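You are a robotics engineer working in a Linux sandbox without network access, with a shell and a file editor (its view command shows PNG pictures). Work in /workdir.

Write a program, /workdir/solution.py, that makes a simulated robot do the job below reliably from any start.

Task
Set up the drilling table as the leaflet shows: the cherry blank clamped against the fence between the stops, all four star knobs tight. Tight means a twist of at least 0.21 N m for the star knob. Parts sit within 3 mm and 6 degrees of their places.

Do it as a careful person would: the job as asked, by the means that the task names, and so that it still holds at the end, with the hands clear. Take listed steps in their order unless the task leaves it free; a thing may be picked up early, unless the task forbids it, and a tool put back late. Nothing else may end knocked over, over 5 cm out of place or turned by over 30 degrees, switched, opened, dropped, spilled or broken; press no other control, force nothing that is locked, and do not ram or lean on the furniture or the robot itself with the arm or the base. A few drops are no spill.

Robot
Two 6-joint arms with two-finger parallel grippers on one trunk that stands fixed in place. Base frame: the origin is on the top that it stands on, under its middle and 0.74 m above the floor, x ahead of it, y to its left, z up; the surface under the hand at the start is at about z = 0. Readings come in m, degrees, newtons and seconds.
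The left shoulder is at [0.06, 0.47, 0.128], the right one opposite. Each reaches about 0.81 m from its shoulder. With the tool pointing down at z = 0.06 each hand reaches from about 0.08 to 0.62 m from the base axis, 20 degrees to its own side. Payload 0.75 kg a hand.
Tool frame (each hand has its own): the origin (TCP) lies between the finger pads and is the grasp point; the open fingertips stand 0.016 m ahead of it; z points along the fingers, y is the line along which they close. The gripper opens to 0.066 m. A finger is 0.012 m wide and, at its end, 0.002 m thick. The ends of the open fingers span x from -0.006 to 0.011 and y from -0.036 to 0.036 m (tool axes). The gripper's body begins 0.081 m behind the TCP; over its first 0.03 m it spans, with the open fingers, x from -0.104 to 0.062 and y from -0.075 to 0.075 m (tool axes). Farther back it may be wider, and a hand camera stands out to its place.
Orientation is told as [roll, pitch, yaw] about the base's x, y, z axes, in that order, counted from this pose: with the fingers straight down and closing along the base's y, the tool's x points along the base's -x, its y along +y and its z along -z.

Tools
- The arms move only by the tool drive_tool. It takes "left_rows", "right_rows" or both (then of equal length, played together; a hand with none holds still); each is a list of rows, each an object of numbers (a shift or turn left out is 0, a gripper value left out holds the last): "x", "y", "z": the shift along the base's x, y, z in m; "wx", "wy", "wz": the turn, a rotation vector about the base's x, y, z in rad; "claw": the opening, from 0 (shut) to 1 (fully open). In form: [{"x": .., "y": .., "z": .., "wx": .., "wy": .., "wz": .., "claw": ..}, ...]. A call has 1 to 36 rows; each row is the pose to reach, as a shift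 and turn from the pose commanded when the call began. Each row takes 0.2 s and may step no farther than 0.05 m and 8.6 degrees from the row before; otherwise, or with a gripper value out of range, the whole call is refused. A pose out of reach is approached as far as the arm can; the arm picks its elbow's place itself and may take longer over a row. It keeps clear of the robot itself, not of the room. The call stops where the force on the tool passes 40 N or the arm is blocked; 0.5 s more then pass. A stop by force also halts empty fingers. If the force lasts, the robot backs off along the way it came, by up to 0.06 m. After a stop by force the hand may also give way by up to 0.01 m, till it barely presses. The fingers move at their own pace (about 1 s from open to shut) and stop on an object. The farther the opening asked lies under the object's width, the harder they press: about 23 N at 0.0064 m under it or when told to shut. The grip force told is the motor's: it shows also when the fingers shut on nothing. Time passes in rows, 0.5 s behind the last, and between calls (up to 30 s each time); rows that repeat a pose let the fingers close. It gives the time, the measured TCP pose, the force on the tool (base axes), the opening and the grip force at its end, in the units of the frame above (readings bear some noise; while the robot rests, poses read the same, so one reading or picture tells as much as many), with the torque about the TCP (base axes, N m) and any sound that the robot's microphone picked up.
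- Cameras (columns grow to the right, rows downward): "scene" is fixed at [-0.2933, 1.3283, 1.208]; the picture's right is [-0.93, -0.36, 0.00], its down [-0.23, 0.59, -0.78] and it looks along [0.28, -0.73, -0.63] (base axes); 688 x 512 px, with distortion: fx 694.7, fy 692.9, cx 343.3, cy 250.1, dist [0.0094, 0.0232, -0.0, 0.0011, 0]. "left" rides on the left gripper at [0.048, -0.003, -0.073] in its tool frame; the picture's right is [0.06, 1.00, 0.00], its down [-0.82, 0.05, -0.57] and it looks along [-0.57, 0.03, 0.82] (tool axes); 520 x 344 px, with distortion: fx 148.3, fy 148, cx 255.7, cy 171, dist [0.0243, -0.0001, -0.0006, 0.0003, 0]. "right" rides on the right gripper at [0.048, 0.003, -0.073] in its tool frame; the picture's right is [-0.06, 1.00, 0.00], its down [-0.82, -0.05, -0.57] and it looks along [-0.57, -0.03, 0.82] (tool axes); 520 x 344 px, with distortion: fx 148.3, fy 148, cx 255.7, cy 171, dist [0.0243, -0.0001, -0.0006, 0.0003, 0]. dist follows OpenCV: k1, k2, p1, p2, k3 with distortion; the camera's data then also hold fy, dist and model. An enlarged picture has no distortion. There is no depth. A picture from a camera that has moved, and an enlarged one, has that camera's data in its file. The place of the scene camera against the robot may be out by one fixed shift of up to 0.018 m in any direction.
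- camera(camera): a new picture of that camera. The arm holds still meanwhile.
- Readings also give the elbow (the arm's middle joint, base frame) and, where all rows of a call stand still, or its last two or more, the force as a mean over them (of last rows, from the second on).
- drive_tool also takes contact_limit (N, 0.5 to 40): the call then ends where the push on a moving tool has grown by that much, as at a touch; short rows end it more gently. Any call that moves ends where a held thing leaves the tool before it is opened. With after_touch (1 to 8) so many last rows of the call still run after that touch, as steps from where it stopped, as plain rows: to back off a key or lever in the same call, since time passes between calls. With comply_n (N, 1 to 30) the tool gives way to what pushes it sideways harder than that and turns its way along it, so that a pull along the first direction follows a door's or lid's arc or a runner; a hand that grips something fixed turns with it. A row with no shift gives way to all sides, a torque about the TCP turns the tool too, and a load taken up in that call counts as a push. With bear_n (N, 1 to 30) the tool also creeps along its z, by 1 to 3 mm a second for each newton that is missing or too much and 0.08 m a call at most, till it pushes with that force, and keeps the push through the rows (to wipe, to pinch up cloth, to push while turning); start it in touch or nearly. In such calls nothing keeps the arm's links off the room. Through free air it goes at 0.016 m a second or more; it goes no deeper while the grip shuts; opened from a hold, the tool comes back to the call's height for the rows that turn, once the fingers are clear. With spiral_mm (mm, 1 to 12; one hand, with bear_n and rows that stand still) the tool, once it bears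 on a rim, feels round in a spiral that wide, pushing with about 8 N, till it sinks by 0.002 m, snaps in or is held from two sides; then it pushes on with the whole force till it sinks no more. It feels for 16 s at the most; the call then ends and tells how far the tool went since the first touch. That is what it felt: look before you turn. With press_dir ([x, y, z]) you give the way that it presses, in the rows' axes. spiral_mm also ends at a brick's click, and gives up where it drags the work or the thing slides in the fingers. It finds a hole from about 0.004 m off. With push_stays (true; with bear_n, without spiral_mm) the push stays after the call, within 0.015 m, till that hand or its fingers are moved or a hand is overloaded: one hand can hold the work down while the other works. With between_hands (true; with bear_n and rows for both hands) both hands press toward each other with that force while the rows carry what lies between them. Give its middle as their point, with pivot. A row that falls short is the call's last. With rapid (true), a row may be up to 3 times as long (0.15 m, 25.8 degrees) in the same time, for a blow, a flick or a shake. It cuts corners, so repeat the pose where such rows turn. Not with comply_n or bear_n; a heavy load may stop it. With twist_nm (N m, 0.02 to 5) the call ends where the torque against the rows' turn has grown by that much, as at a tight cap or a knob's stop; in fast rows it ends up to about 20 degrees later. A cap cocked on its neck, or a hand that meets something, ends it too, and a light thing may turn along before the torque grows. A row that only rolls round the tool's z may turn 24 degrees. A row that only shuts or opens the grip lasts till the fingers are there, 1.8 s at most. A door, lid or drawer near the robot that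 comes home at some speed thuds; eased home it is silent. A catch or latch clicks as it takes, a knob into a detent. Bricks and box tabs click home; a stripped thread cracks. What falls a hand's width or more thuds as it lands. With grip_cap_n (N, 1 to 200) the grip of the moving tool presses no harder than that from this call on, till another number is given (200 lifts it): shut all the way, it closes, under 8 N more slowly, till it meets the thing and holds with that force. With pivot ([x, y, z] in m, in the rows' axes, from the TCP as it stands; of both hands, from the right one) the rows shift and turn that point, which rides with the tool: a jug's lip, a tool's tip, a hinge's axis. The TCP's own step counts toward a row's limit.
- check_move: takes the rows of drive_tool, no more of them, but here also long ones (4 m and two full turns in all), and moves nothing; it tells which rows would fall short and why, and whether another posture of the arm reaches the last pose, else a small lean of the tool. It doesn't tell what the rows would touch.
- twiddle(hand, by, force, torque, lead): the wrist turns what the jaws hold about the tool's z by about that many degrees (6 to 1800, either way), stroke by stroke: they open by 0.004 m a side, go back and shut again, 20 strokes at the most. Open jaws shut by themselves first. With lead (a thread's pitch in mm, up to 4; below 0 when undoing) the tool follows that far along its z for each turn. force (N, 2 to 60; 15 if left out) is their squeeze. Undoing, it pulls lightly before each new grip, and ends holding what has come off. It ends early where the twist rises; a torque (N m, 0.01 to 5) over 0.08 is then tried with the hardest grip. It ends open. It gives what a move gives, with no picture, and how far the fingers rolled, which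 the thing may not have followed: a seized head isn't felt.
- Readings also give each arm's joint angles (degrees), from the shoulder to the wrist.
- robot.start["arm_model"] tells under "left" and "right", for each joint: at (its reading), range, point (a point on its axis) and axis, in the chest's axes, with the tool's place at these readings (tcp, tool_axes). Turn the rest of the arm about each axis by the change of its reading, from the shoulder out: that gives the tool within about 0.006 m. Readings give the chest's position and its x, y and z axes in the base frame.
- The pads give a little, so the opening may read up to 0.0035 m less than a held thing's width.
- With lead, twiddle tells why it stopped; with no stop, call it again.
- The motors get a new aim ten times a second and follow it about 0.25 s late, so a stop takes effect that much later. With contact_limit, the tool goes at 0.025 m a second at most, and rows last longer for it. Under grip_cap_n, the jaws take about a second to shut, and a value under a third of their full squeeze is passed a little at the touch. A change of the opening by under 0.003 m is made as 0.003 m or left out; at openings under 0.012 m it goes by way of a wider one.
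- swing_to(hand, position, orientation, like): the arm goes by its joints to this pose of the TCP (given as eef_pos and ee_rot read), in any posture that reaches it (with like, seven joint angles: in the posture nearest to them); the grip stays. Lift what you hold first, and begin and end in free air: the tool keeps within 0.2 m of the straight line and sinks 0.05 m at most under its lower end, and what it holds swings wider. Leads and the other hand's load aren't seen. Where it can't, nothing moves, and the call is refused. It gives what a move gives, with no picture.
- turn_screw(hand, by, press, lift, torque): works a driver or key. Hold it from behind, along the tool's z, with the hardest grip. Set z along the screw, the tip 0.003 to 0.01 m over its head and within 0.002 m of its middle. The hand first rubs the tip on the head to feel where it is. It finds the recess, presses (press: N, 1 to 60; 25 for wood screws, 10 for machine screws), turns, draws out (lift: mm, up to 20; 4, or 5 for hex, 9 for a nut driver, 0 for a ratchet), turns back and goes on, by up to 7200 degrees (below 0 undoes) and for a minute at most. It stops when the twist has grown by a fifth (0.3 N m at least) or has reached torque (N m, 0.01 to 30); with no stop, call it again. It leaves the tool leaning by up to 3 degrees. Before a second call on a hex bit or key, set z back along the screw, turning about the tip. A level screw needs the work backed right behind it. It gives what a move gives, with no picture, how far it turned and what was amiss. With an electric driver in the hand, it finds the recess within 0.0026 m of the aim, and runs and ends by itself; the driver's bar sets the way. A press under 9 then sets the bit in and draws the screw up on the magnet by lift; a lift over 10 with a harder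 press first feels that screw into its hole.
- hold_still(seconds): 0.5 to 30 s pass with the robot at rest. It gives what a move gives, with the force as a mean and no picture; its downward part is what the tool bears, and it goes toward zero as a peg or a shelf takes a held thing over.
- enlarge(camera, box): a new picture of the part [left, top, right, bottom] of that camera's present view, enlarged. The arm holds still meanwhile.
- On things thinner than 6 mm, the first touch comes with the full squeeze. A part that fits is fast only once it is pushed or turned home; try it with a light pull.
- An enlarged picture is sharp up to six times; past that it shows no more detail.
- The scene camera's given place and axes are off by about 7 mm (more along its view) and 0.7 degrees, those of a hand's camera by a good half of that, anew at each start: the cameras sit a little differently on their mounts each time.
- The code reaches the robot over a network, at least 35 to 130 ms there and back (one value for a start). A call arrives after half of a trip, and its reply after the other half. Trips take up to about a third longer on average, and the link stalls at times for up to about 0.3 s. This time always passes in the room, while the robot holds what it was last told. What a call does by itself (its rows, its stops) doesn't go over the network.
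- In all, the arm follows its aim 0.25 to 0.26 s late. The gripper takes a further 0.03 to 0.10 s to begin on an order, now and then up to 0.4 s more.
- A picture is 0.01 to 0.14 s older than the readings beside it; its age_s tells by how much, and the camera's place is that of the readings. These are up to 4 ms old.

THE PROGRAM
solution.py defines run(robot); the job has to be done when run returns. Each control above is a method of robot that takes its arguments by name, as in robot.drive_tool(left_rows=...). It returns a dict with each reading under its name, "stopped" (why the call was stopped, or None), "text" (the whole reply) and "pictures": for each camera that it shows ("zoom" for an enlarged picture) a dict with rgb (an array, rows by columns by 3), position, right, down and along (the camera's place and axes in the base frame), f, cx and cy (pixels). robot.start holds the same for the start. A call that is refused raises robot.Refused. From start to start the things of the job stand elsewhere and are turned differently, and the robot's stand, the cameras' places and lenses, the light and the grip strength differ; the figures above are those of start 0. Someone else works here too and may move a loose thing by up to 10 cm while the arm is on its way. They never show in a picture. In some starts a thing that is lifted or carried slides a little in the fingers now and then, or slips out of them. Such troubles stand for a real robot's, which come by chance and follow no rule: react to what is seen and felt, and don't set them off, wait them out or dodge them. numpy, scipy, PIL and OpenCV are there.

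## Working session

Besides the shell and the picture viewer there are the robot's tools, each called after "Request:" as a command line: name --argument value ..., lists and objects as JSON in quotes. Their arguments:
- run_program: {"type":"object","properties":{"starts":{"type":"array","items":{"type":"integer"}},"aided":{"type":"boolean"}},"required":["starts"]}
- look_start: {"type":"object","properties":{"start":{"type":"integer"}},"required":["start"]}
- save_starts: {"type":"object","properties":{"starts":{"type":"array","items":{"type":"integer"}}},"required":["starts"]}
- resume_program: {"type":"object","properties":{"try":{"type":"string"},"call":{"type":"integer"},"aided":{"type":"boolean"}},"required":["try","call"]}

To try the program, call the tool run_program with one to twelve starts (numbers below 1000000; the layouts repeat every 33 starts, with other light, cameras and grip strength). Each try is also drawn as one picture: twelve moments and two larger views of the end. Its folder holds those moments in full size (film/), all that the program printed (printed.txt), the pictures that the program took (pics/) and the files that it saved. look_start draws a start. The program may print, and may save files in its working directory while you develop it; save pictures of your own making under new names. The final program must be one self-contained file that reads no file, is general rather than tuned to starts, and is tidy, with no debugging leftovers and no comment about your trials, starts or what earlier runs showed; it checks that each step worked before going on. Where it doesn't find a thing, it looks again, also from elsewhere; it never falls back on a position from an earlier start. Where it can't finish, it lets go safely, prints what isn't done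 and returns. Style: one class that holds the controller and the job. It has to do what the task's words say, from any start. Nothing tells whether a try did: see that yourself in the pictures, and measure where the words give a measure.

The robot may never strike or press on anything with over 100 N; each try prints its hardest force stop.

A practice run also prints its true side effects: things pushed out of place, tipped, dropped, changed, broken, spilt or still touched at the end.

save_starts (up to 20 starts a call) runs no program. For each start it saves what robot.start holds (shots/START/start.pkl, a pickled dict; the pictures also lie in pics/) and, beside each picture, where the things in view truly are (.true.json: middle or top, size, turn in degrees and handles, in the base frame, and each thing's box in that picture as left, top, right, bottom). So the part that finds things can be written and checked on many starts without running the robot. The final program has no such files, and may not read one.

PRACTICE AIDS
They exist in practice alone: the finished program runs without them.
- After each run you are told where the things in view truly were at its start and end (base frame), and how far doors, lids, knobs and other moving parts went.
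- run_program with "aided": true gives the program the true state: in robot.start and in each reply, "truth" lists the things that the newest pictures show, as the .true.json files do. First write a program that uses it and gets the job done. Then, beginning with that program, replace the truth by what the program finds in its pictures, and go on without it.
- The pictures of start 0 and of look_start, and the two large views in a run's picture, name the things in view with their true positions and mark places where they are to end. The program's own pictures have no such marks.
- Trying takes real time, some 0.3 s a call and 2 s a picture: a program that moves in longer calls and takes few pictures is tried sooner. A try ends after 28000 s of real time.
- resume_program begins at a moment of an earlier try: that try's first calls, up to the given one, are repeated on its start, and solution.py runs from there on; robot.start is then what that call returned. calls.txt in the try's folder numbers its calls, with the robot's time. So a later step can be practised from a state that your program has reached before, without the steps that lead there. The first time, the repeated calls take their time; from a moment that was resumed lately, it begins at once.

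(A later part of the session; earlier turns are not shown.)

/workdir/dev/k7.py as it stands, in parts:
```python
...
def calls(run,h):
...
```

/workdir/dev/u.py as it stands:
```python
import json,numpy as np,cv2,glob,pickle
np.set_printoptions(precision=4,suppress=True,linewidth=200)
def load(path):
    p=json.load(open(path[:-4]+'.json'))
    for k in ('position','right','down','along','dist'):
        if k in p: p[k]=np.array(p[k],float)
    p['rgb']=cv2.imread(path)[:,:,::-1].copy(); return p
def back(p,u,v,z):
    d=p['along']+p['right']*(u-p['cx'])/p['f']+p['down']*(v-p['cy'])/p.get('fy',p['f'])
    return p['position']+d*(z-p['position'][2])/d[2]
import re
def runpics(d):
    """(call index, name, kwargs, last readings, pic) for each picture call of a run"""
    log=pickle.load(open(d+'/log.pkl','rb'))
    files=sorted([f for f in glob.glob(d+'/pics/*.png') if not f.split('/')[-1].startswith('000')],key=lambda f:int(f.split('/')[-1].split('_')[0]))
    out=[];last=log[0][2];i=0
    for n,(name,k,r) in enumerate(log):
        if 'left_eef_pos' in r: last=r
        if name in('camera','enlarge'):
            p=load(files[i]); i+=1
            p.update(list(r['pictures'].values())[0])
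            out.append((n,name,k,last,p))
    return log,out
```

Request:
run_program --starts '[231,233,236,237,240,241,242,248,250,251]'

```text
start 231: the program ran to its end; ended at 2972 s after 1303 calls; force stops 0; side effects: none; picture: runs/048_start231/film.png
truly, at the start (base frame, m): drilling table middle [0.395, 0.06, 0.044], turned -90.0 degrees; backer insert middle [0.453, 0.463, 0.009], turned -73.0 degrees; maple fence middle [0.224, 0.021, 0.029], turned -87.0 degrees; cherry rail blank middle [0.338, 0.324, 0.01], turned -5.0 degrees; stop block middle [0.535, 0.331, 0.029], turned 1.0 degrees; walnut riser middle [0.413, -0.427, 0.015], turned -55.0 degrees; hold-down arm middle [0.066, -0.151, 0.008], turned 15.0 degrees; stop block middle [0.276, 0.415, 0.029], turned 102.0 degrees; walnut riser middle [0.121, -0.045, 0.015], turned 125.0 degrees; hold-down arm middle [0.134, -0.254, 0.008], turned -128.0 degrees; star knob middle [0.22, -0.263, 0.011], turned -108.0 degrees; star knob middle [0.202, -0.335, 0.011], turned -85.0 degrees; star knob middle [0.288, -0.281, 0.011], turned -71.0 degrees; star knob middle [0.346, -0.376, 0.011], turned -5.0 degrees; drilling table leaflet middle [0.67, -0.041, 0.133], turned -87.0 degrees
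truly, at the end (base frame, m): drilling table middle [0.391, 0.062, 0.044], turned -89.0 degrees; backer insert middle [0.411, 0.062, 0.021], turned -89.0 degrees; maple fence middle [0.461, 0.064, 0.059], turned -89.0 degrees; cherry rail blank middle [0.414, 0.061, 0.04], turned -89.0 degrees; stop block middle [0.463, -0.072, 0.06], turned -88.0 degrees; walnut riser middle [0.345, 0.131, 0.04], turned -89.0 degrees; hold-down arm middle [0.371, 0.131, 0.057], turned -90.0 degrees; stop block middle [0.459, 0.2, 0.06], turned -89.0 degrees; walnut riser middle [0.347, -0.008, 0.04], turned 91.0 degrees; hold-down arm middle [0.375, -0.007, 0.057], turned -89.0 degrees; star knob middle [0.347, -0.009, 0.076], turned -180.0 degrees; star knob middle [0.344, 0.131, 0.076], turned -169.0 degrees; star knob middle [0.462, -0.006, 0.085], turned -73.0 degrees; star knob middle [0.459, 0.134, 0.085], turned 120.0 degrees
The drilling table is set up.

start 233: the program ran to its end; ended at 2750 s after 1206 calls; force stops 0; side effects: none; picture: runs/048_start233/film.png
truly, at the start (base frame, m): drilling table middle [0.395, 0.06, 0.044], turned -90.0 degrees; backer insert middle [0.599, 0.384, 0.009], turned 44.0 degrees; maple fence middle [0.186, 0.028, 0.029], turned -95.0 degrees; cherry rail blank middle [0.336, 0.28, 0.01], turned -179.0 degrees; stop block middle [0.085, 0.124, 0.029], turned -37.0 degrees; walnut riser middle [0.11, -0.233, 0.015], turned -48.0 degrees; hold-down arm middle [0.446, -0.207, 0.008], turned 106.0 degrees; stop block middle [0.384, 0.4, 0.029], turned -74.0 degrees; walnut riser middle [0.173, -0.356, 0.015], turned -122.0 degrees; hold-down arm middle [0.275, -0.422, 0.008], turned 84.0 degrees;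 star knob middle [0.238, -0.254, 0.011], turned -108.0 degrees; star knob middle [0.26, -0.339, 0.011], turned -70.0 degrees; star knob middle [0.414, -0.332, 0.011], turned -53.0 degrees; star knob middle [0.352, -0.234, 0.011], turned 90.0 degrees; drilling table leaflet middle [0.685, 0.09, 0.133], turned -83.0 degrees
truly, at the end (base frame, m): drilling table middle [0.389, 0.062, 0.044], turned -89.0 degrees; backer insert middle [0.409, 0.062, 0.021], turned 1.0 degrees; maple fence middle [0.46, 0.064, 0.059], turned -89.0 degrees; cherry rail blank middle [0.413, 0.065, 0.04], turned 91.0 degrees; stop block middle [0.458, 0.2, 0.06], turned 90.0 degrees; walnut riser middle [0.343, 0.131, 0.04], turned -89.0 degrees; hold-down arm middle [0.371, 0.131, 0.057], turned -89.0 degrees; stop block middle [0.463, -0.072, 0.06], turned 92.0 degrees; walnut riser middle [0.346, -0.009, 0.04], turned -89.0 degrees; hold-down arm middle [0.373, -0.008, 0.057], turned -89.0 degrees; star knob middle [0.346, -0.009, 0.076], turned -104.0 degrees; star knob middle [0.458, 0.133, 0.085], turned 1.0 degrees; star knob middle [0.461, -0.007, 0.085], turned -57.0 degrees; star knob middle [0.343, 0.131, 0.076], turned 0.0 degrees
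The drilling table is set up.

start 236: the program ran to its end; ended at 2473 s after 1115 calls; force stops 0; side effects: none; picture: runs/048_start236/film.png
truly, at the start (base frame, m): drilling table middle [0.395, 0.06, 0.044], turned -90.0 degrees; backer insert middle [0.677, 0.282, 0.009], turned -153.0 degrees; maple fence middle [0.191, 0.065, 0.029], turned 102.0 degrees; cherry rail blank middle [0.281, 0.301, 0.01], turned 3.0 degrees; stop block middle [0.371, 0.476, 0.029], turned -125.0 degrees; walnut riser middle [0.321, -0.3, 0.015], turned -151.0 degrees; hold-down arm middle [0.438, -0.175, 0.008], turned -96.0 degrees; stop block middle [0.221, 0.404, 0.029], turned 149.0 degrees; walnut riser middle [0.188, -0.181, 0.015], turned 137.0 degrees; hold-down arm middle [0.423, -0.312, 0.008], turned -55.0 degrees; star knob middle [0.23, -0.256, 0.011], turned -86.0 degrees; star knob middle [0.174, -0.31, 0.011], turned 174.0 degrees; star knob middle [0.372, -0.231, 0.011], turned -61.0 degrees; star knob middle [0.339, -0.379, 0.011], turned -4.0 degrees; drilling table leaflet middle [0.681, -0.024, 0.133], turned -80.0 degrees
truly, at the end (base frame, m): drilling table middle [0.392, 0.06, 0.044], turned -90.0 degrees; backer insert middle [0.411, 0.06, 0.021], turned -180.0 degrees; maple fence middle [0.461, 0.059, 0.059], turned 90.0 degrees; cherry rail blank middle [0.414, 0.06, 0.04], turned -90.0 degrees; stop block middle [0.462, -0.076, 0.06], turned 91.0 degrees; walnut riser middle [0.347, -0.011, 0.04], turned -90.0 degrees; hold-down arm middle [0.373, 0.129, 0.057], turned -89.0 degrees; stop block middle [0.46, 0.195, 0.06], turned 90.0 degrees; walnut riser middle [0.346, 0.129, 0.04], turned -89.0 degrees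; hold-down arm middle [0.374, -0.011, 0.057], turned -90.0 degrees; star knob middle [0.347, -0.011, 0.076], turned -107.0 degrees; star knob middle [0.346, 0.129, 0.076], turned -129.0 degrees; star knob middle [0.462, -0.01, 0.085], turned -123.0 degrees; star knob middle [0.461, 0.13, 0.085], turned 30.0 degrees
The drilling table is set up.

start 237: the program ran to its end; ended at 2781 s after 1184 calls; force stops 0; side effects: none; picture: runs/048_start237/film.png
truly, at the start (base frame, m): drilling table middle [0.395, 0.06, 0.044], turned -90.0 degrees; backer insert middle [0.566, 0.367, 0.009], turned -129.0 degrees; maple fence middle [0.184, -0.006, 0.029], turned -108.0 degrees; cherry rail blank middle [0.361, 0.279, 0.01], turned -1.0 degrees; stop block middle [0.128, 0.322, 0.029], turned -127.0 degrees; walnut riser middle [0.494, -0.279, 0.015], turned -52.0 degrees; hold-down arm middle [0.488, -0.177, 0.008], turned 85.0 degrees; stop block middle [0.39, 0.46, 0.029], turned 111.0 degrees; walnut riser middle [0.374, -0.349, 0.015], turned -96.0 degrees; hold-down arm middle [0.179, -0.307, 0.008], turned -4.0 degrees; star knob middle [0.236, -0.284, 0.011], turned -98.0 degrees; star knob middle [0.314, -0.414, 0.011], turned -62.0 degrees; star knob middle [0.377, -0.27, 0.011], turned -87.0 degrees; star knob middle [0.313, -0.345, 0.011], turned -7.0 degrees; drilling table leaflet middle [0.694, 0.046, 0.133], turned -82.0 degrees
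truly, at the end (base frame, m): drilling table middle [0.392, 0.061, 0.044], turned -89.0 degrees; backer insert middle [0.412, 0.062, 0.021], turned -89.0 degrees; maple fence middle [0.463, 0.061, 0.059], turned -89.0 degrees; cherry rail blank middle [0.415, 0.06, 0.04], turned 91.0 degrees; stop block middle [0.461, 0.197, 0.06], turned -89.0 degrees; walnut riser middle [0.346, 0.131, 0.04], turned -89.0 degrees; hold-down arm middle [0.373, 0.132, 0.057], turned -89.0 degrees; stop block middle [0.465, -0.075, 0.06], turned -89.0 degrees; walnut riser middle [0.348, -0.009, 0.04], turned -89.0 degrees; hold-down arm middle [0.374, -0.008, 0.057], turned -90.0 degrees; star knob middle [0.462, 0.132, 0.085], turned 124.0 degrees; star knob middle [0.347, 0.131, 0.076], turned 14.0 degrees; star knob middle [0.463, -0.008, 0.085], turned -179.0 degrees; star knob middle [0.348, -0.009, 0.076], turned 7.0 degrees
The drilling table is set up.

start 240: the program ran to its end; ended at 2653 s after 1141 calls; force stops 0; side effects: none; picture: runs/048_start240/film.png
truly, at the start (base frame, m): drilling table middle [0.395, -0.04, 0.044], turned -90.0 degrees; backer insert middle [0.284, 0.321, 0.009], turned 78.0 degrees; maple fence middle [0.231, -0.056, 0.029], turned -94.0 degrees; cherry rail blank middle [0.312, 0.219, 0.01], turned 10.0 degrees; stop block middle [0.101, 0.112, 0.029], turned 39.0 degrees; walnut riser middle [0.483, -0.258, 0.015], turned -91.0 degrees; hold-down arm middle [0.49, -0.368, 0.008], turned 23.0 degrees; stop block middle [0.377, 0.401, 0.029], turned 18.0 degrees; walnut riser middle [0.063, -0.074, 0.015], turned 73.0 degrees; hold-down arm middle [0.37, -0.355, 0.008], turned -8.0 degrees; star knob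 middle [0.168, -0.299, 0.011], turned -34.0 degrees; star knob middle [0.233, -0.474, 0.011], turned -41.0 degrees; star knob middle [0.306, -0.379, 0.011], turned -48.0 degrees; star knob middle [0.204, -0.364, 0.011], turned -48.0 degrees; drilling table leaflet middle [0.637, -0.013, 0.133], turned -94.0 degrees
truly, at the end (base frame, m): drilling table middle [0.394, -0.039, 0.044], turned -90.0 degrees; backer insert middle [0.413, -0.039, 0.021], turned 0.0 degrees; maple fence middle [0.464, -0.04, 0.059], turned -90.0 degrees; cherry rail blank middle [0.417, -0.038, 0.04], turned -90.0 degrees; stop block middle [0.464, -0.175, 0.06], turned -90.0 degrees; walnut riser middle [0.349, 0.031, 0.04], turned -90.0 degrees; hold-down arm middle [0.375, 0.031, 0.057], turned -90.0 degrees; stop block middle [0.464, 0.096, 0.06], turned 89.0 degrees; walnut riser middle [0.348, -0.109, 0.04], turned 90.0 degrees; hold-down arm middle [0.375, -0.11, 0.057], turned -90.0 degrees; star knob middle [0.464, -0.109, 0.085], turned -72.0 degrees; star knob middle [0.349, 0.031, 0.076], turned 58.0 degrees; star knob middle [0.464, 0.031, 0.085], turned -8.0 degrees; star knob middle [0.349, -0.109, 0.076], turned -47.0 degrees
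The drilling table is set up.

start 241: the program ran to its end; ended at 2285 s after 984 calls; force stops 0; side effects: none; picture: runs/048_start241/film.png
truly, at the start (base frame, m): drilling table middle [0.395, 0.01, 0.044], turned -90.0 degrees; backer insert middle [0.432, 0.367, 0.009], turned 24.0 degrees; maple fence middle [0.24, 0.004, 0.029], turned -89.0 degrees; cherry rail blank middle [0.339, 0.277, 0.01], turned -2.0 degrees; stop block middle [0.156, 0.11, 0.029], turned 167.0 degrees; walnut riser middle [0.447, -0.238, 0.015], turned -87.0 degrees; hold-down arm middle [0.541, -0.362, 0.008], turned -39.0 degrees; stop block middle [0.078, 0.278, 0.029], turned -11.0 degrees; walnut riser middle [0.289, -0.443, 0.015], turned -61.0 degrees; hold-down arm middle [0.529, -0.233, 0.008], turned 25.0 degrees; star knob middle [0.236, -0.323, 0.011], turned -89.0 degrees; star knob middle [0.153, -0.303, 0.011], turned -86.0 degrees; star knob middle [0.36, -0.322, 0.011], turned -64.0 degrees; star knob middle [0.364, -0.428, 0.011], turned -39.0 degrees; drilling table leaflet middle [0.688, 0.097, 0.133], turned -99.0 degrees
truly, at the end (base frame, m): drilling table middle [0.393, 0.009, 0.044], turned -90.0 degrees; backer insert middle [0.413, 0.009, 0.021], turned 0.0 degrees; maple fence middle [0.463, 0.009, 0.059], turned -90.0 degrees; cherry rail blank middle [0.415, 0.009, 0.04], turned -90.0 degrees; stop block middle [0.462, -0.127, 0.06], turned 90.0 degrees; walnut riser middle [0.348, 0.08, 0.04], turned -90.0 degrees; hold-down arm middle [0.374, -0.061, 0.057], turned -90.0 degrees; stop block middle [0.464, 0.144, 0.06], turned 89.0 degrees; walnut riser middle [0.348, -0.061, 0.04], turned -90.0 degrees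; hold-down arm middle [0.375, 0.08, 0.057], turned -90.0 degrees; star knob middle [0.348, 0.08, 0.076], turned -64.0 degrees; star knob middle [0.348, -0.06, 0.076], turned -108.0 degrees; star knob middle [0.463, -0.061, 0.085], turned -67.0 degrees; star knob middle [0.463, 0.079, 0.085], turned 32.0 degrees
The drilling table is set up.

start 242: the program ran to its end; ended at 3139 s after 1385 calls; force stops 0; side effects: none; picture: runs/048_start242/film.png
truly, at the start (base frame, m): drilling table middle [0.395, 0.06, 0.044], turned -90.0 degrees; backer insert middle [0.458, 0.436, 0.009], turned 114.0 degrees; maple fence middle [0.233, 0.043, 0.029], turned -87.0 degrees; cherry rail blank middle [0.255, 0.297, 0.01], turned 8.0 degrees; stop block middle [0.124, 0.197, 0.029], turned -75.0 degrees; walnut riser middle [0.324, -0.444, 0.015], turned 167.0 degrees; hold-down arm middle [0.542, -0.168, 0.008], turned 77.0 degrees; stop block middle [0.243, 0.389, 0.029], turned -65.0 degrees; walnut riser middle [0.386, -0.304, 0.015], turned -26.0 degrees; hold-down arm middle [0.092, -0.309, 0.008], turned -176.0 degrees; star knob middle [0.216, -0.265, 0.011], turned -97.0 degrees; star knob middle [0.217, -0.358, 0.011], turned -110.0 degrees; star knob middle [0.431, -0.244, 0.011], turned -81.0 degrees; star knob middle [0.316, -0.356, 0.011], turned 11.0 degrees; drilling table leaflet middle [0.629, 0.177, 0.133], turned -91.0 degrees
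truly, at the end (base frame, m): drilling table middle [0.393, 0.06, 0.044], turned -90.0 degrees; backer insert middle [0.414, 0.061, 0.021], turned 90.0 degrees; maple fence middle [0.464, 0.06, 0.059], turned -90.0 degrees; cherry rail blank middle [0.417, 0.059, 0.04], turned -90.0 degrees; stop block middle [0.464, 0.195, 0.06], turned 90.0 degrees; walnut riser middle [0.349, -0.009, 0.04], turned -90.0 degrees; hold-down arm middle [0.374, 0.131, 0.057], turned -90.0 degrees; stop block middle [0.464, -0.076, 0.06], turned 91.0 degrees; walnut riser middle [0.348, 0.131, 0.04], turned 90.0 degrees; hold-down arm middle [0.376, -0.009, 0.057], turned -90.0 degrees; star knob middle [0.348, -0.01, 0.076], turned -166.0 degrees; star knob middle [0.463, 0.13, 0.085], turned -89.0 degrees; star knob middle [0.463, -0.01, 0.085], turned -85.0 degrees; star knob middle [0.348, 0.13, 0.076], turned 17.0 degrees
The drilling table is set up.

start 248: the program ran to its end; ended at 2614 s after 1192 calls; force stops 0; side effects: none; picture: runs/048_start248/film.png
truly, at the start (base frame, m): drilling table middle [0.395, 0.06, 0.044], turned -90.0 degrees; backer insert middle [0.231, 0.519, 0.009], turned -35.0 degrees; maple fence middle [0.195, 0.06, 0.029], turned -88.0 degrees; cherry rail blank middle [0.281, 0.324, 0.01], turned 15.0 degrees; stop block middle [0.502, 0.335, 0.029], turned 133.0 degrees; walnut riser middle [0.421, -0.181, 0.015], turned -109.0 degrees; hold-down arm middle [0.108, -0.188, 0.008], turned -100.0 degrees; stop block middle [0.354, 0.513, 0.029], turned -164.0 degrees; walnut riser middle [0.32, -0.18, 0.022], turned -90.0 degrees; hold-down arm middle [0.41, -0.309, 0.008], turned 89.0 degrees; star knob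 middle [0.191, -0.3, 0.011], turned -84.0 degrees; star knob middle [0.254, -0.227, 0.011], turned -67.0 degrees; star knob middle [0.229, -0.355, 0.011], turned -11.0 degrees; drilling table leaflet middle [0.69, 0.063, 0.133], turned -82.0 degrees
truly, at the end (base frame, m): drilling table middle [0.39, 0.059, 0.044], turned -91.0 degrees; backer insert middle [0.409, 0.058, 0.021], turned -91.0 degrees; maple fence middle [0.46, 0.058, 0.059], turned -90.0 degrees; cherry rail blank middle [0.412, 0.056, 0.04], turned -90.0 degrees; stop block middle [0.46, -0.078, 0.06], turned -89.0 degrees; walnut riser middle [0.344, -0.011, 0.04], turned -91.0 degrees; hold-down arm middle [0.372, -0.011, 0.057], turned -91.0 degrees; stop block middle [0.46, 0.193, 0.06], turned 90.0 degrees; walnut riser middle [0.345, 0.129, 0.04], turned -91.0 degrees; hold-down arm middle [0.372, 0.128, 0.057], turned -91.0 degrees; star knob middle [0.46, 0.128, 0.085], turned -115.0 degrees; star knob middle [0.345, 0.129, 0.076], turned 177.0 degrees; star knob middle [0.459, -0.012, 0.085], turned -136.0 degrees; star knob middle [0.344, -0.011, 0.076], turned -43.0 degrees
The drilling table is set up.

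start 250: the program ran to its end; ended at 2481 s after 1104 calls; force stops 0; side effects: none; picture: runs/048_start250/film.png
truly, at the start (base frame, m): drilling table middle [0.395, -0.04, 0.044], turned -90.0 degrees; backer insert middle [0.585, 0.282, 0.009], turned 48.0 degrees; maple fence middle [0.23, -0.02, 0.029], turned -95.0 degrees; cherry rail blank middle [0.37, 0.196, 0.01], turned 3.0 degrees; stop block middle [0.193, 0.275, 0.029], turned 73.0 degrees; walnut riser middle [0.124, -0.048, 0.015], turned -108.0 degrees; hold-down arm middle [0.505, -0.278, 0.008], turned 5.0 degrees; stop block middle [0.295, 0.336, 0.029], turned 146.0 degrees; walnut riser middle [0.278, -0.503, 0.015], turned -52.0 degrees; hold-down arm middle [0.415, -0.346, 0.008], turned -91.0 degrees; star knob middle [0.165, -0.286, 0.011], turned 121.0 degrees; star knob middle [0.354, -0.512, 0.011], turned -94.0 degrees; star knob middle [0.38, -0.262, 0.011], turned -65.0 degrees; star knob middle [0.442, -0.483, 0.011], turned 155.0 degrees; drilling table leaflet middle [0.707, -0.054, 0.133], turned -87.0 degrees
truly, at the end (base frame, m): drilling table middle [0.388, -0.043, 0.044], turned -92.0 degrees; backer insert middle [0.408, -0.043, 0.021], turned -2.0 degrees; maple fence middle [0.459, -0.045, 0.059], turned -92.0 degrees; cherry rail blank middle [0.411, -0.042, 0.04], turned -92.0 degrees; stop block middle [0.454, -0.18, 0.06], turned -92.0 degrees; walnut riser middle [0.341, -0.111, 0.04], turned -92.0 degrees; hold-down arm middle [0.371, 0.027, 0.057], turned -92.0 degrees; stop block middle [0.464, 0.091, 0.06], turned -92.0 degrees; walnut riser middle [0.345, 0.029, 0.04], turned -92.0 degrees; hold-down arm middle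 [0.367, -0.111, 0.057], turned -92.0 degrees; star knob middle [0.46, 0.025, 0.085], turned 177.0 degrees; star knob middle [0.341, -0.111, 0.076], turned -70.0 degrees; star knob middle [0.345, 0.029, 0.076], turned -48.0 degrees; star knob middle [0.456, -0.115, 0.085], turned 124.0 degrees
The drilling table is set up.

start 251: the program ran to its end; ended at 2637 s after 1152 calls; force stops 0; side effects: none; picture: runs/048_start251/film.png
truly, at the start (base frame, m): drilling table middle [0.395, 0.06, 0.044], turned -90.0 degrees; backer insert middle [0.644, 0.333, 0.009], turned 152.0 degrees; maple fence middle [0.225, 0.06, 0.029], turned -90.0 degrees; cherry rail blank middle [0.437, 0.296, 0.01], turned 174.0 degrees; stop block middle [0.08, 0.176, 0.029], turned 32.0 degrees; walnut riser middle [0.113, 0.035, 0.015], turned -143.0 degrees; hold-down arm middle [0.453, -0.374, 0.008], turned 111.0 degrees; stop block middle [0.274, 0.395, 0.029], turned 95.0 degrees; walnut riser middle [0.143, -0.069, 0.015], turned -57.0 degrees; hold-down arm middle [0.493, -0.26, 0.008], turned -6.0 degrees; star knob middle [0.179, -0.226, 0.011], turned -75.0 degrees; star knob middle [0.208, -0.339, 0.011], turned -94.0 degrees; star knob middle [0.371, -0.235, 0.011], turned -31.0 degrees; star knob middle [0.306, -0.313, 0.011], turned -61.0 degrees; drilling table leaflet middle [0.694, -0.031, 0.133], turned -84.0 degrees
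truly, at the end (base frame, m): drilling table middle [0.393, 0.059, 0.044], turned -90.0 degrees; backer insert middle [0.412, 0.059, 0.021], turned 180.0 degrees; maple fence middle [0.463, 0.06, 0.059], turned 90.0 degrees; cherry rail blank middle [0.416, 0.058, 0.04], turned 90.0 degrees; stop block middle [0.463, 0.195, 0.06], turned 90.0 degrees; walnut riser middle [0.348, 0.129, 0.04], turned -90.0 degrees; hold-down arm middle [0.375, -0.01, 0.057], turned -90.0 degrees; stop block middle [0.464, -0.076, 0.06], turned -88.0 degrees; walnut riser middle [0.349, -0.011, 0.04], turned -90.0 degrees; hold-down arm middle [0.375, 0.129, 0.057], turned -90.0 degrees; star knob middle [0.348, -0.011, 0.076], turned -122.0 degrees; star knob middle [0.348, 0.129, 0.076], turned 167.0 degrees; star knob middle [0.463, -0.011, 0.085], turned -74.0 degrees; star knob middle [0.463, 0.129, 0.085], turned -97.0 degrees
The drilling table is set up.
```

```bash
cd /workdir && ls runs/048_start233 && head -c 1500 runs/048_start233/calls.txt && echo && ls dev && cat dev/sum.sh
```

```text
calls.txt
film
film.png
pics
printed.txt
solution.py
1 3.8 s drive_tool
2 7.0 s drive_tool
3 7.1 s camera
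4 7.2 s enlarge
5 7.5 s camera
6 7.7 s camera
7 29.0 s drive_tool
8 29.1 s camera
9 35.0 s drive_tool
10 35.0 s camera
11 39.3 s drive_tool
12 39.4 s camera
13 47.3 s drive_tool
14 48.9 s drive_tool
15 48.9 s camera
16 53.6 s drive_tool
17 53.7 s camera
18 58.0 s drive_tool
19 58.0 s camera
20 65.9 s drive_tool
21 66.7 s drive_tool
22 66.8 s camera
23 73.1 s drive_tool
24 78.8 s drive_tool
25 78.8 s camera
26 79.0 s enlarge
27 79.3 s camera
28 79.5 s camera
29 101.4 s drive_tool
30 101.4 s camera
31 107.1 s drive_tool
32 107.2 s camera
33 111.7 s drive_tool
34 111.8 s camera
35 119.7 s drive_tool
36 121.0 s drive_tool
37 121.1 s camera
38 126.6 s drive_tool
39 126.7 s camera
40 131.1 s drive_tool
41 131.2 s camera
42 139.1 s drive_tool
43 140.0 s drive_tool
44 140.1 s camera
45 145.9 s drive_tool
46 146.0 s camera
47 150.7 s drive_tool
48 150.8 s camera
49 155.4 s drive_tool
50 155.5 s camera
51 160.8 s drive_tool
52 160.9 s camera
53 165.5 s drive_tool
54 165.6 s camera
55 170.0 s drive_tool
56 170.1 s camera
57 173.7 s drive_tool
58 173.8 s camera
59 178.7 s drive_tool
60 178.7 s camera
61 183.3 s drive_tool
62 183.3 s camera
63 190.0 s drive_tool
64 193.6 s drive_tool
65 193.7 s camera
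66 198.3 s drive_tool
67 198.4 s camera
68 203.0 s drive_tool
69 203.1 s camera
70 208.4 s drive_tool
71 208.5 s camera
72 213.2 s drive_tool
73 213.2 s camera
74 217.7 s drive_tool
75 217.7 s camera
76 221.4 s drive_tool
77 221.5 s camera
a1.py
a2.py
base.py
c1.pkl
c1.py
c2.py
c3.py
c4.py
c5.pkl
c5.py
c6.py
c7.py
cov.py
d1.py
d2.py
d3.py
d4.py
d5.py
d6.py
d7.py
d8.py
d9.py
ds.sh
e1.py
e2.py
e3.py
e4.py
e40.py
e41.py
e42.py
e43.py
e44.py
e45.py
e5.py
e6.py
ed.py
f1.py
f2.py
f3.py
fake.py
g1.py
g10.py
g11.py
g12.py
g13.py
g2.py
g3.py
g4.py
g5.py
g6.py
g7.py
g8.py
g9.py
geo.py
h1.py
h2.py
h3.py
h4.py
h5.py
h6.py
h7.py
harness.py
k1.py
k10.py
k11.py
k12.py
k13.py
k14.py
k15.py
k2.py
k20.py
k3.py
k4.py
k5.py
k6.py
k7.py
k8.py
k9.py
kin.py
lib.py
lint.py
mont.py
new.py
old_head.py
old_vision.py
pl.sh
plot.py
replay.py
resume.py
s1.py
s2.py
s3.pkl
s3.py
s4.py
s5.py
s6.py
s7.py
s8.py
s9.py
src_030
src_032
src_033
src_034
src_047
st.py
state.py
sum.sh
t1.py
tr.sh
trace.py
u.py
x1.py
x10.py
x11.py
x12.py
x13.py
x14.py
x15.py
x16.py
x17.py
x2.py
x3.py
x4.py
x5.py
x6.py
x7.py
x8.py
x9.py
#!/bin/sh
for d in "$@"; do printf "%s: feel %s tq %s | " $d $(grep -a -c "feel " /workdir/runs/$d/trace.txt) $(grep -a -c "torque grew" /workdir/runs/$d/trace.txt); echo; grep -a -E "EVENT|survey|plan .*none|(pick|sink|deliver|screw|examine|check_grip|approach|find_fingers|find_table|calibrate) [0-9-]+ (False|None)|put_back|travel [0-9-]+ False|drilling table 0\.[0-5]|restore|right_up" /workdir/runs/$d/trace.txt | grep -a -v -E "torque grew|survey 4[0-9]-.*'fence', 'blank', 'block', 'block', 'arm', 'arm', 'insert', 'riser', 'riser', 'knob', 'knob', 'knob', 'knob'" | sed -e 's/stopped in row [0-9]* ([a-z]* hand): //; s/; the commanded pose is now the measured one//; s/^ */  /' | tr -d "'," | cut -c1-130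; done
```

View /workdir/runs/048_start233/film.png

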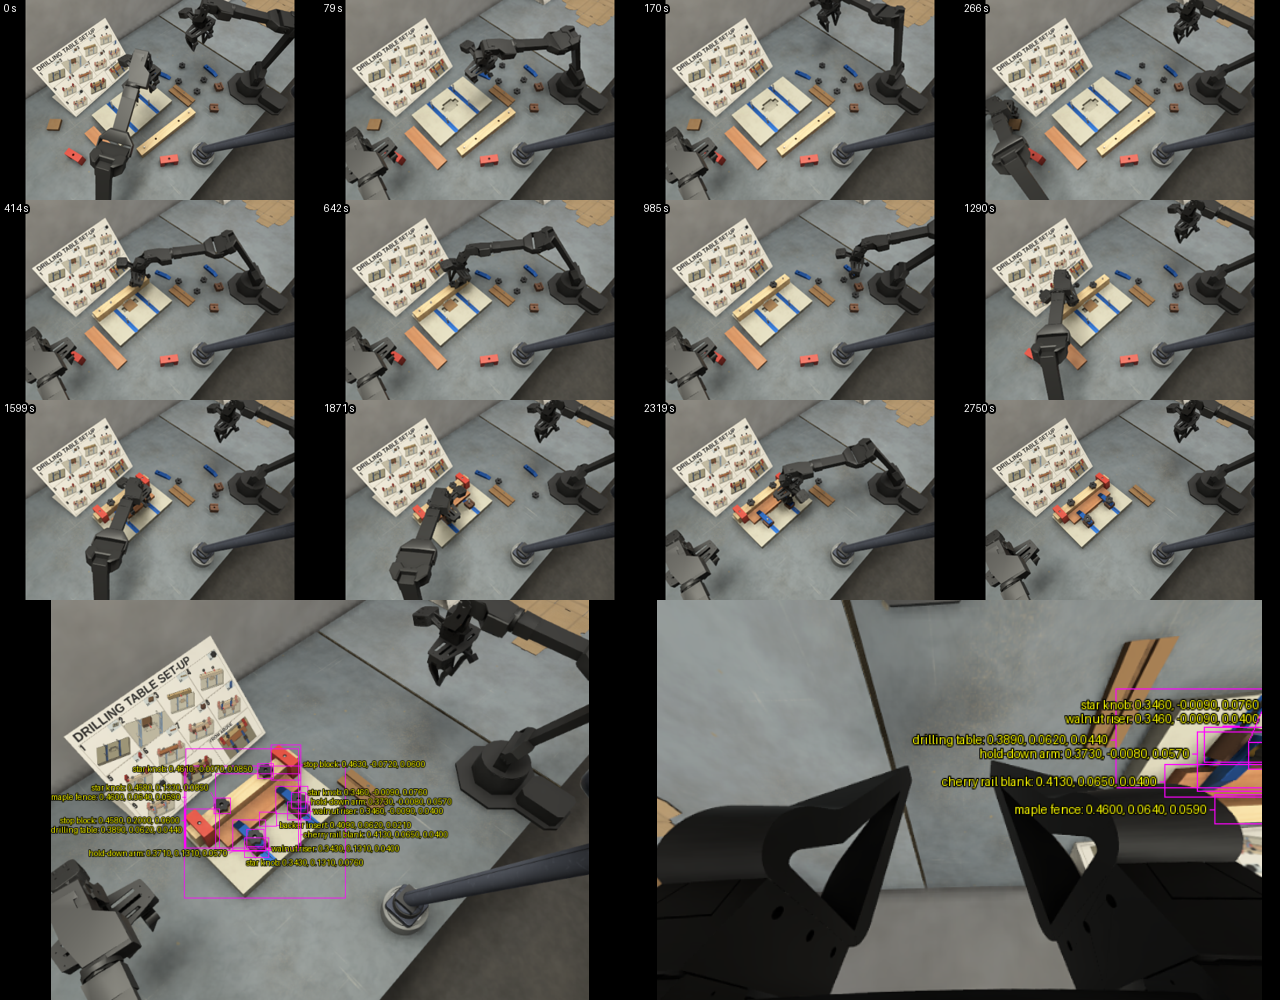

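```bash
cd /workdir && cat > dev/fin.py <<'E'
import numpy as np,sys
# table(x,y,deg); insert; fence; blank; stops; risers; arms   (mm)
D={
231:((391,62,-89),(411,62,-89),(461,64,-89),(414,61,-89),[(463,-72,-88),(459,200,-89)],[(345,131,-89),(347,-8,91)],[(371,131,-90),(375,-7,-89)]),
233:((389,62,-89),(409,62,1),(460,64,-89),(413,65,91),[(458,200,90),(463,-72,92)],[(343,131,-89),(346,-9,-89)],[(371,131,-89),(373,-8,-89)]),
236:((392,60,-90),(411,60,-180),(461,59,90),(414,60,-90),[(462,-76,91),(460,195,90)],[(347,-11,-90),(346,129,-89)],[(373,129,-89),(374,-11,-90)]),
237:((392,61,-89),(412,62,-89),(463,61,-89),(415,60,91),[(461,197,-89),(465,-75,-89)],[(346,131,-89),(348,-9,-89)],[(373,132,-89),(374,-8,-90)]),
240:((394,-39,-90),(413,-39,0),(464,-40,-90),(417,-38,-90),[(464,-175,-90),(464,96,89)],[(349,31,-90),(348,-109,90)],[(375,31,-90),(375,-110,-90)]),
241:((393,9,-90),(413,9,0),(463,9,-90),(415,9,-90),[(462,-127,90),(464,144,89)],[(348,80,-90),(348,-61,-90)],[(374,-61,-90),(375,80,-90)]),
242:((393,60,-90),(414,61,90),(464,60,-90),(417,59,-90),[(464,195,90),(464,-76,91)],[(349,-9,-90),(348,131,90)],[(374,131,-90),(376,-9,-90)]),
248:((390,59,-91),(409,58,-91),(460,58,-90),(412,56,-90),[(460,-78,-89),(460,193,90)],[(344,-11,-91),(345,129,-91)],[(372,-11,-91),(372,128,-91)]),
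250:((388,-43,-92),(408,-43,-2),(459,-45,-92),(411,-42,-92),[(454,-180,-92),(464,91,-92)],[(341,-111,-92),(345,29,-92)],[(371,27,-92),(367,-111,-92)]),
251:((393,59,-90),(412,59,180),(463,60,90),(416,58,90),[(463,195,90),(464,-76,-88)],[(348,129,-90),(349,-11,-90)],[(375,-10,-90),(375,129,-90)]),
}
exec(open('dev/fin_more.py').read()) if __import__('os').path.exists('dev/fin_more.py') else None
for n,(t,i,f,b,s,r,a) in D.items():
    y=np.radians(t[2]+90);R=np.array([[np.cos(y),np.sin(y)],[-np.sin(y),np.cos(y)]])
    def e(p,x,yy,per=180):
        l=R@(np.array(p[:2])-t[:2]); return np.hypot(l[0]-x,abs(l[1])-yy), abs((p[2]-t[2]+per/2)%per-per/2)
    E=dict(insert=[e(i,20,0,90)],fence=[e(f,70,0)],blank=[e(b,22.6,0)],stop=[e(p,70,135.5) for p in s],riser=[e(p,-45,70) for p in r],arm=[e(p,-18,70,360) for p in a])
    print(n,' '.join('%s %.1fmm/%d°'%(k,max(x[0] for x in v),max(x[1] for x in v)) for k,v in E.items()))
E
python3 dev/fin.py
python3 - <<'E'
import glob
for d in sorted(glob.glob('/workdir/runs/048_*')):
    L=[l.split() for l in open(d+'/calls.txt')]
    names=[l[3] for l in L]
    # runs of wide pictures without any enlargement: a sweep over the bench
    runs=[];c=0;t0=None
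    for l in L:
        if l[3]=='camera':
            if c==0:t0=l[1]
            c+=1
        elif l[3]=='enlarge' or l[3]=='check_move':
            if c>=8: runs.append((t0,c))
            c=0
    print(d[-3:],len(L),'sweeps',runs,'check_move',names.count('check_move'))
E
ls runs/048_start242/pics | head; ls runs/048_start242/pics | wc -l
```

```text
231 insert 0.3mm/0° fence 0.8mm/0° blank 1.5mm/0° stop 1.4mm/1° riser 0.8mm/0° arm 1.5mm/1°
233 insert 0.3mm/0° fence 1.3mm/0° blank 3.0mm/0° stop 1.9mm/1° riser 0.8mm/0° arm 1.4mm/0°
236 insert 1.0mm/0° fence 1.4mm/0° blank 0.6mm/0° stop 2.1mm/1° riser 1.4mm/1° arm 1.4mm/1°
237 insert 0.7mm/0° fence 1.6mm/0° blank 1.5mm/0° stop 1.9mm/0° riser 0.8mm/0° arm 1.8mm/1°
240 insert 1.0mm/0° fence 1.0mm/0° blank 1.1mm/0° stop 0.5mm/1° riser 1.0mm/0° arm 1.4mm/0°
241 insert 0.0mm/0° fence 0.0mm/0° blank 0.6mm/0° stop 1.1mm/1° riser 1.0mm/0° arm 1.0mm/0°
242 insert 1.4mm/0° fence 1.0mm/0° blank 1.7mm/0° stop 1.1mm/1° riser 1.4mm/0° arm 1.4mm/0°
248 insert 1.2mm/0° fence 0.2mm/1° blank 2.7mm/1° stop 2.4mm/2° riser 1.5mm/0° arm 1.8mm/0°
250 insert 0.7mm/0° fence 1.1mm/0° blank 1.8mm/0° stop 1.7mm/0° riser 0.7mm/0° arm 1.6mm/0°
251 insert 1.0mm/0° fence 1.0mm/0° blank 1.1mm/0° stop 1.1mm/2° riser 1.0mm/0° arm 1.0mm/0°
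231 1303 sweeps [('8.0', 10), ('79.8', 27), ('1321.5', 19)] check_move 21
233 1206 sweeps [('7.5', 10), ('79.3', 27), ('861.6', 19)] check_move 18
236 1115 sweeps [('8.0', 10), ('79.4', 27)] check_move 17
237 1184 sweeps [('8.2', 10), ('80.5', 27), ('892.3', 19)] check_move 18
240 1141 sweeps [('7.8', 10), ('80.5', 27), ('1455.8', 19)] check_move 20
241 984 sweeps [('8.0', 10), ('79.5', 27)] check_move 14
242 1385 sweeps [('8.1', 10), ('79.2', 27), ('260.8', 19), ('462.1', 19)] check_move 21
248 1192 sweeps [('8.1', 10), ('79.2', 27), ('1319.2', 19)] check_move 20
250 1104 sweeps [('8.1', 10), ('82.2', 27)] check_move 23
251 1152 sweeps [('8.2', 10), ('82.0', 27)] check_move 16
000_left.json
000_left.png
000_right.json
000_right.png
000_scene.json
000_scene.png
004_left.json
004_left.png
005_zoom.json
005_zoom.png
722
```

```bash
cd /workdir && cat dev/lib.py | head -60; cat dev/st.py; cat dev/harness.py | head -80; ls runs/048_start233/pics | tail -12; cat runs/048_start233/pics/$(ls runs/048_start233/pics | grep json | tail -1)
```

```text
import sys; sys.path.insert(0,'/workdir/dev')
from u import *
from base import rpy
for f in ('dev/old_head.py','dev/geo.py','dev/old_vision.py'): exec(open('/workdir/'+f).read())
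def campose(p):
    T=np.eye(4); u,_,v=np.linalg.svd(np.c_[p['right'],p['down'],p['along']]); T[:3,:3]=u@v; T[:3,3]=p['position']; return T
def toolpose(r,h):
    T=np.eye(4); T[:3,:3]=rpy(*r[h+'_ee_rot']); T[:3,3]=r[h+'_eef_pos']; return T
def draw(view,edges=None,votes=None,scale=2,im=None,gamma=0.7):
    if im is None: im=cv2.resize((255*np.clip(view.rgb[:,:,::-1]/255,0,1)**gamma).astype(np.uint8),None,fx=scale,fy=scale,interpolation=cv2.INTER_CUBIC)
    if edges is not None:
        for i,p in enumerate(edges.pixels):
            c=(0,255,0) if votes is None or votes[i]>0.3 else (0,0,255)
            cv2.circle(im,tuple(int(round(x*16)) for x in (p+.5)*scale-.5),16,c,-1,cv2.LINE_AA,4)
    return im
def finger_mask(w,m=0.003):
    S=[]
    for s in (-1,1):
        for pts in ([(2+3,-2,23),(2+3,4,23),(-9,-2,23),(-9,4,23),(-31,2,-52),(-31,24,-52),(18,2,-36),(18,24,-36)],[(x,y,z) for x,z in ((17,-34),(25,-42),(25,-58),(-31,-52),(0,-80),(-31,-80)) for y in (2,30)]):
            S.append(solid([(x*MM,s*(w/2+y*MM),z*MM) for x,y,z in pts],MASK))
    return Record(solids=S)
from scipy.spatial import cKDTree
def allpts(model,eye):
    own=model.points
    for x,y,radius,low,high in model.rods:
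        side=unit(np.cross(Z,eye-(x,y,0)))*radius
        line=np.array([[x,y,z] for z in np.arange(low+EDGE_STEP/2,high,EDGE_STEP)])
        if low<0.035: line=np.array([[x,y,z] for z in np.arange(0.0305,high,EDGE_STEP)])
        own=np.vstack([own,line+side,line-side])
    return own
def bundle(name,obs,keys,iters=4,reach=(5,3),spread=[.01]*3+[3*DEG]*3,verbose=True):
    """obs: list of Record(view,T,others); refines G[name][keys] and the T's"""
    for it in range(iters):
        M=build(name); Ms=[]
        for k in keys:
            g=dict(G[name]); g[k]+=0.05; Ms.append(build(name,g,M.counts))
        H=np.eye(len(keys))/3**2; b=np.zeros(len(keys)); sh=[]
        for o in obs:
            f=refine(o.view,[(M,o.T)],o.T,spread,o.others,reach); o.T=f.move@o.T; o.fit=f; sh.append(f.share)
            if f.share<0.35: continue
            e=visible_edges(o.view,[(M,o.T)],o.others,2.0); pl,st=edge_peaks(o.view,e,5)
            wd=2.0 if it<iters//2 else 1.0
            vt=st*np.exp(-.5*(pl/wd)**2); i=vt.argmax(1); rows=np.arange(len(i)); w=vt[rows,i]/0.5**2/8; r=pl[rows,i]
            eye=carry(inverse(o.T),o.view.pose[:3,3]); P0=allpts(M,eye); idx=cKDTree(P0).query(carry(inverse(o.T),e.points))[1]
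            A=pixel_rates(o.view,e.points,e.normals,o.T)
            Bm=np.stack([np.sum(A[:,:3]*(allpts(m,eye)[idx]-P0[idx]),1)/0.05 for m in Ms],1)
            AA=A.T@(w[:,None]*A)+np.diag(1/np.square(spread)); AB=A.T@(w[:,None]*Bm)
            H+=Bm.T@(w[:,None]*Bm)-AB.T@np.linalg.solve(AA,AB); b+=Bm.T@(w*r)-AB.T@np.linalg.solve(AA,A.T@(w*r))
        d=np.linalg.solve(H,b); sd=np.sqrt(np.diag(np.linalg.inv(H)))
        for k,x in zip(keys,d): G[name][k]+=x*(1.3 if it<iters-1 else 1)
    if verbose: print(name,len(obs),'share %.2f'%np.mean(sh),' '.join(f'{k}={G[name][k]:.2f}±{s:.2f}' for k,s in zip(keys,sd)))
import sys,glob,pickle,os,zlib,base64
os.chdir('/tmp')
ns={'__name__':'x'}; exec(compile(''.join(open(f).read() for f in sorted(glob.glob('/workdir/src/*.py'))+['/workdir/dev/harness.py','/workdir/dev/trace.py']),'src','exec'),ns); globals().update({k:v for k,v in ns.items() if k!='__name__'})
np.set_printoptions(linewidth=200,suppress=True,precision=2)
def state(run,call):
    d='/workdir/runs/'+run; s=pickle.loads(zlib.decompress(open(d+'/snaps.z','rb').read()))[call]
    ns['STATE']=base64.b64encode(zlib.compress(s)); log=pickle.load(open(d+'/log.pkl','rb'))
    return restore(Record(start=log[call][2]))

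Unfinished=RuntimeError; STAND=ROBOT[0][0]

# ---- development harness
import pickle, time, traceback, io, base64, zlib
def _models(): return {k:v for k,v in globals().items() if isinstance(v,Record) and hasattr(v,'solids')}
def snap(job):
    ids={id(v):k for k,v in dict(_models(),Record=Record).items()}; f=io.BytesIO(); p=pickle.Pickler(f); p.persistent_id=lambda o:ids.get(id(o))
    p.dump({k:v for k,v in vars(job).items() if k not in ('robot','readings','quiet') and not callable(v)}); return f.getvalue()
def restore(robot):
    job=object.__new__(DrillingTableJob); u=pickle.Unpickler(io.BytesIO(zlib.decompress(base64.b64decode(STATE)))); u.persistent_load=dict(_models(),Record=Record).get
    job.searches=0; vars(job).update(u.load()); job.robot=robot; job.readings=robot.start; return job
class Spy:
    def __init__(s, robot):
        s.robot=robot; s.Refused=robot.Refused; s.start=robot.start; s.log=[('start',{},s.strip(robot.start))]; s.job=None; s.snaps={}
    def strip(s,r):
        r=dict(r); r['pictures']={k:{a:b for a,b in v.items() if a!='rgb'} for k,v in r.get('pictures',{}).items()}; return r
    def __getattr__(s,name):
        f=getattr(s.robot,name)
        def g(**k):
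            if s.job: s.snaps[len(s.log)-1]=snap(s.job)
            try: r=f(**k)
            except s.Refused as e:
                s.log.append((name,k,{'refused':str(e)})); raise
            s.log.append((name,k,s.strip(r))); return r
        return g
    def save(s):
        if s.job: s.snaps[len(s.log)-1]=snap(s.job)
        pickle.dump(s.log,open('log.pkl','wb')); open('snaps.z','wb').write(zlib.compress(pickle.dumps(s.snaps)))
def run(robot):
    spy=Spy(robot); t=time.process_time()
    try: experiment(spy)
    except Exception as e: print(type(e).__name__,e) if isinstance(e,Unfinished) else traceback.print_exc()
    finally: spy.save(); print('cpu %.0f calls %d'%(time.process_time()-t,len(spy.log)))
983_zoom.json
983_zoom.png
988_left.json
988_left.png
989_zoom.json
989_zoom.png
995_left.json
995_left.png
996_zoom.json
996_zoom.png
999_left.json
999_left.png
{"position": [0.3254, 0.1218, 0.1737], "right": [-0.101, 0.9936, -0.0502], "down": [0.7919, 0.1108, 0.6005], "along": [0.6022, 0.0208, -0.7981], "f": 148.3, "cx": 255.7, "cy": 171.0, "fy": 148.0, "dist": [0.0243, -0.0001, -0.0006, 0.0003, 0], "model": "radial", "age_s": 0.101}
```

```bash
cd /workdir && cat dev/trace.py; grep -a -n -E "push|nudge|slide_home" runs/047_start210/trace.txt | head -20
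```

```text
OUT=open('trace.txt','w')
def T(*a): print(*a,file=OUT,flush=True)
def v6(g): return ' '.join('%.1f'%x for x in np.asarray(g)/np.r_[[MM]*3,[DEG]*3])
def instrument(job,spy):
    spy.job=job
    g=globals(); m0=g['match']; depth=[0]
    def match(views,bodies,frame,doubt,others=(),*a,**k):
        f=m0(views,bodies,frame,doubt,others,*a,**k)
        if not getattr(job,'quiet',0): T(' '*depth[0]+'m',len(spy.log)-1,getattr(bodies[0][0],'name','fingers'),'%.2f'%f.share,f.count,v6(to_vector(inverse(frame)@f.move@frame)))
        return f
    g['match']=match; i0=g['identify']; last=[None]
    def identify(*a,**k): last[0]=i0(*a,**k); return last[0]
    g['identify']=identify
    def wrap_(name,quiet=False,post=None):
        if not hasattr(job,name): return
        f=getattr(job,name)
        def w(*a,**k):
            n=len(spy.log); job.quiet=getattr(job,'quiet',0)+quiet; depth[0]+=1
            try: r=f(*a,**k)
            finally: job.quiet-=quiet; depth[0]-=1
            if not job.quiet: T(' '*depth[0]+name,'%d-%d'%(n,len(spy.log)-1),post(r,*a,**k) if post else r if isinstance(r,(bool,np.bool_,type(None))) else '..')
            return r
        setattr(job,name,w)
    s0=job.send
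    def send(arm,*a,**k):
        r=s0(arm,*a,**k); R=job.readings
        if R['stopped'] or R.get('heard') or not r: T(' '*depth[0]+'EVENT',len(spy.log)-1,arm.name,R['stopped'],R.get('heard'),[k for k in R if 'reach' in k],'held',arm.held and arm.held.model.name,v6(to_vector(job.pose(arm)))[:20])
        return r
    job.send=send
    def tb(p): return v6(to_vector(inverse(job.table)@p))
    def mv(r,arm,goal,*a,**k):
        R=job.readings; goal=goal[-1] if isinstance(goal,list) else goal
        return '%s %s z%.1f err %s F %s'%(r,arm.name[0],goal[2,3]/MM,v6(gap(goal,job.pose(arm))),np.round(R[arm.name+'_force']).astype(int).tolist())
    def pl(r,seat,*a):
        if r is None: return 'none'
        t=r.take.tool
        return '%s cost %.1f %s at %s slant %.0f via %s'%(seat.model.name,r.cost,r.take.arm.name,(t[:3,3]/MM).round().tolist(),np.degrees(np.arccos(-t[2,2]*0.999999)),None if r.via is None else ((r.via[:3,3]/MM).round().tolist(),round(lean(r.via)/DEG)))
    for n in ('find_fingers','find_table','calibrate','park'): wrap_(n,True)
    wrap_('survey',True,lambda r,*a,**k:[p.model.name.split()[-1]+('@%.0f'%(lean(p.pose)/DEG) if lean(p.pose)>8*DEG else '') for p in job.parts if not p.fitted])
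    wrap_('examine',True,lambda r,arm,p,*a,**k:'%s %s %.2f %s'%(r,p.model.name,last[0].share,tb(p.pose)))
    wrap_('recognise',True,lambda r,arm,p:'%s %s lean %.0f at %s'%(r,p.model.name,lean(p.pose)/DEG,(carry(p.pose,p.model.middle)/MM).round()))
    wrap_('follow',post=mv); wrap_('travel',post=mv); wrap_('plan',post=pl)
    wrap_('claw',post=lambda r,arm,o:'%.1f -> %.1f %s N'%(o/MM,arm.opening/MM,job.readings[arm.name+'_finger_force']))
    wrap_('check_grip',post=lambda r,arm,*a,**k:'%s %s'%(r,tb(job.held_pose(arm))))
    wrap_('lower',post=lambda r,arm,goal,level:'%s level %.1f miss %s'%(r,level/MM,v6(gap(goal,job.held_pose(arm)))))
    wrap_('twist',post=lambda r,arm,axis,angle,stride,tq:'%s %.0f by %.1f tq %.2f now %.1f M %s op %.1f'%(r,angle/DEG,stride/DEG,tq,heading(job.pose(arm)@DOWN)/DEG,job.readings[arm.name+'_moment'],arm.opening/MM))
    wrap_('choose_stroke',post=lambda r,*a:r and '%s cost %.1f swing %.0f slant %.0f'%(r.arm.name,r.cost,r.swing/DEG,np.degrees(np.arccos(-r.tool[2,2]*0.999999))))
    wrap_('install',post=lambda r,seat:'INSTALLED %s %s'%(r.model.name,tb(r.pose)))
    for n in ('pick','approach','sink','feel','let_go','put_back','deliver','screw','push','slide_home','look_over','lies_home','find_again'): wrap_(n)
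    wrap_('allows',post=lambda r,arm,path,o:'%s %s'%(r,v6(to_vector(true_pose(arm,path[-1])))))
793:push 848-855 True
811: push 858-873 True
815:slide_home 858-875 None
```

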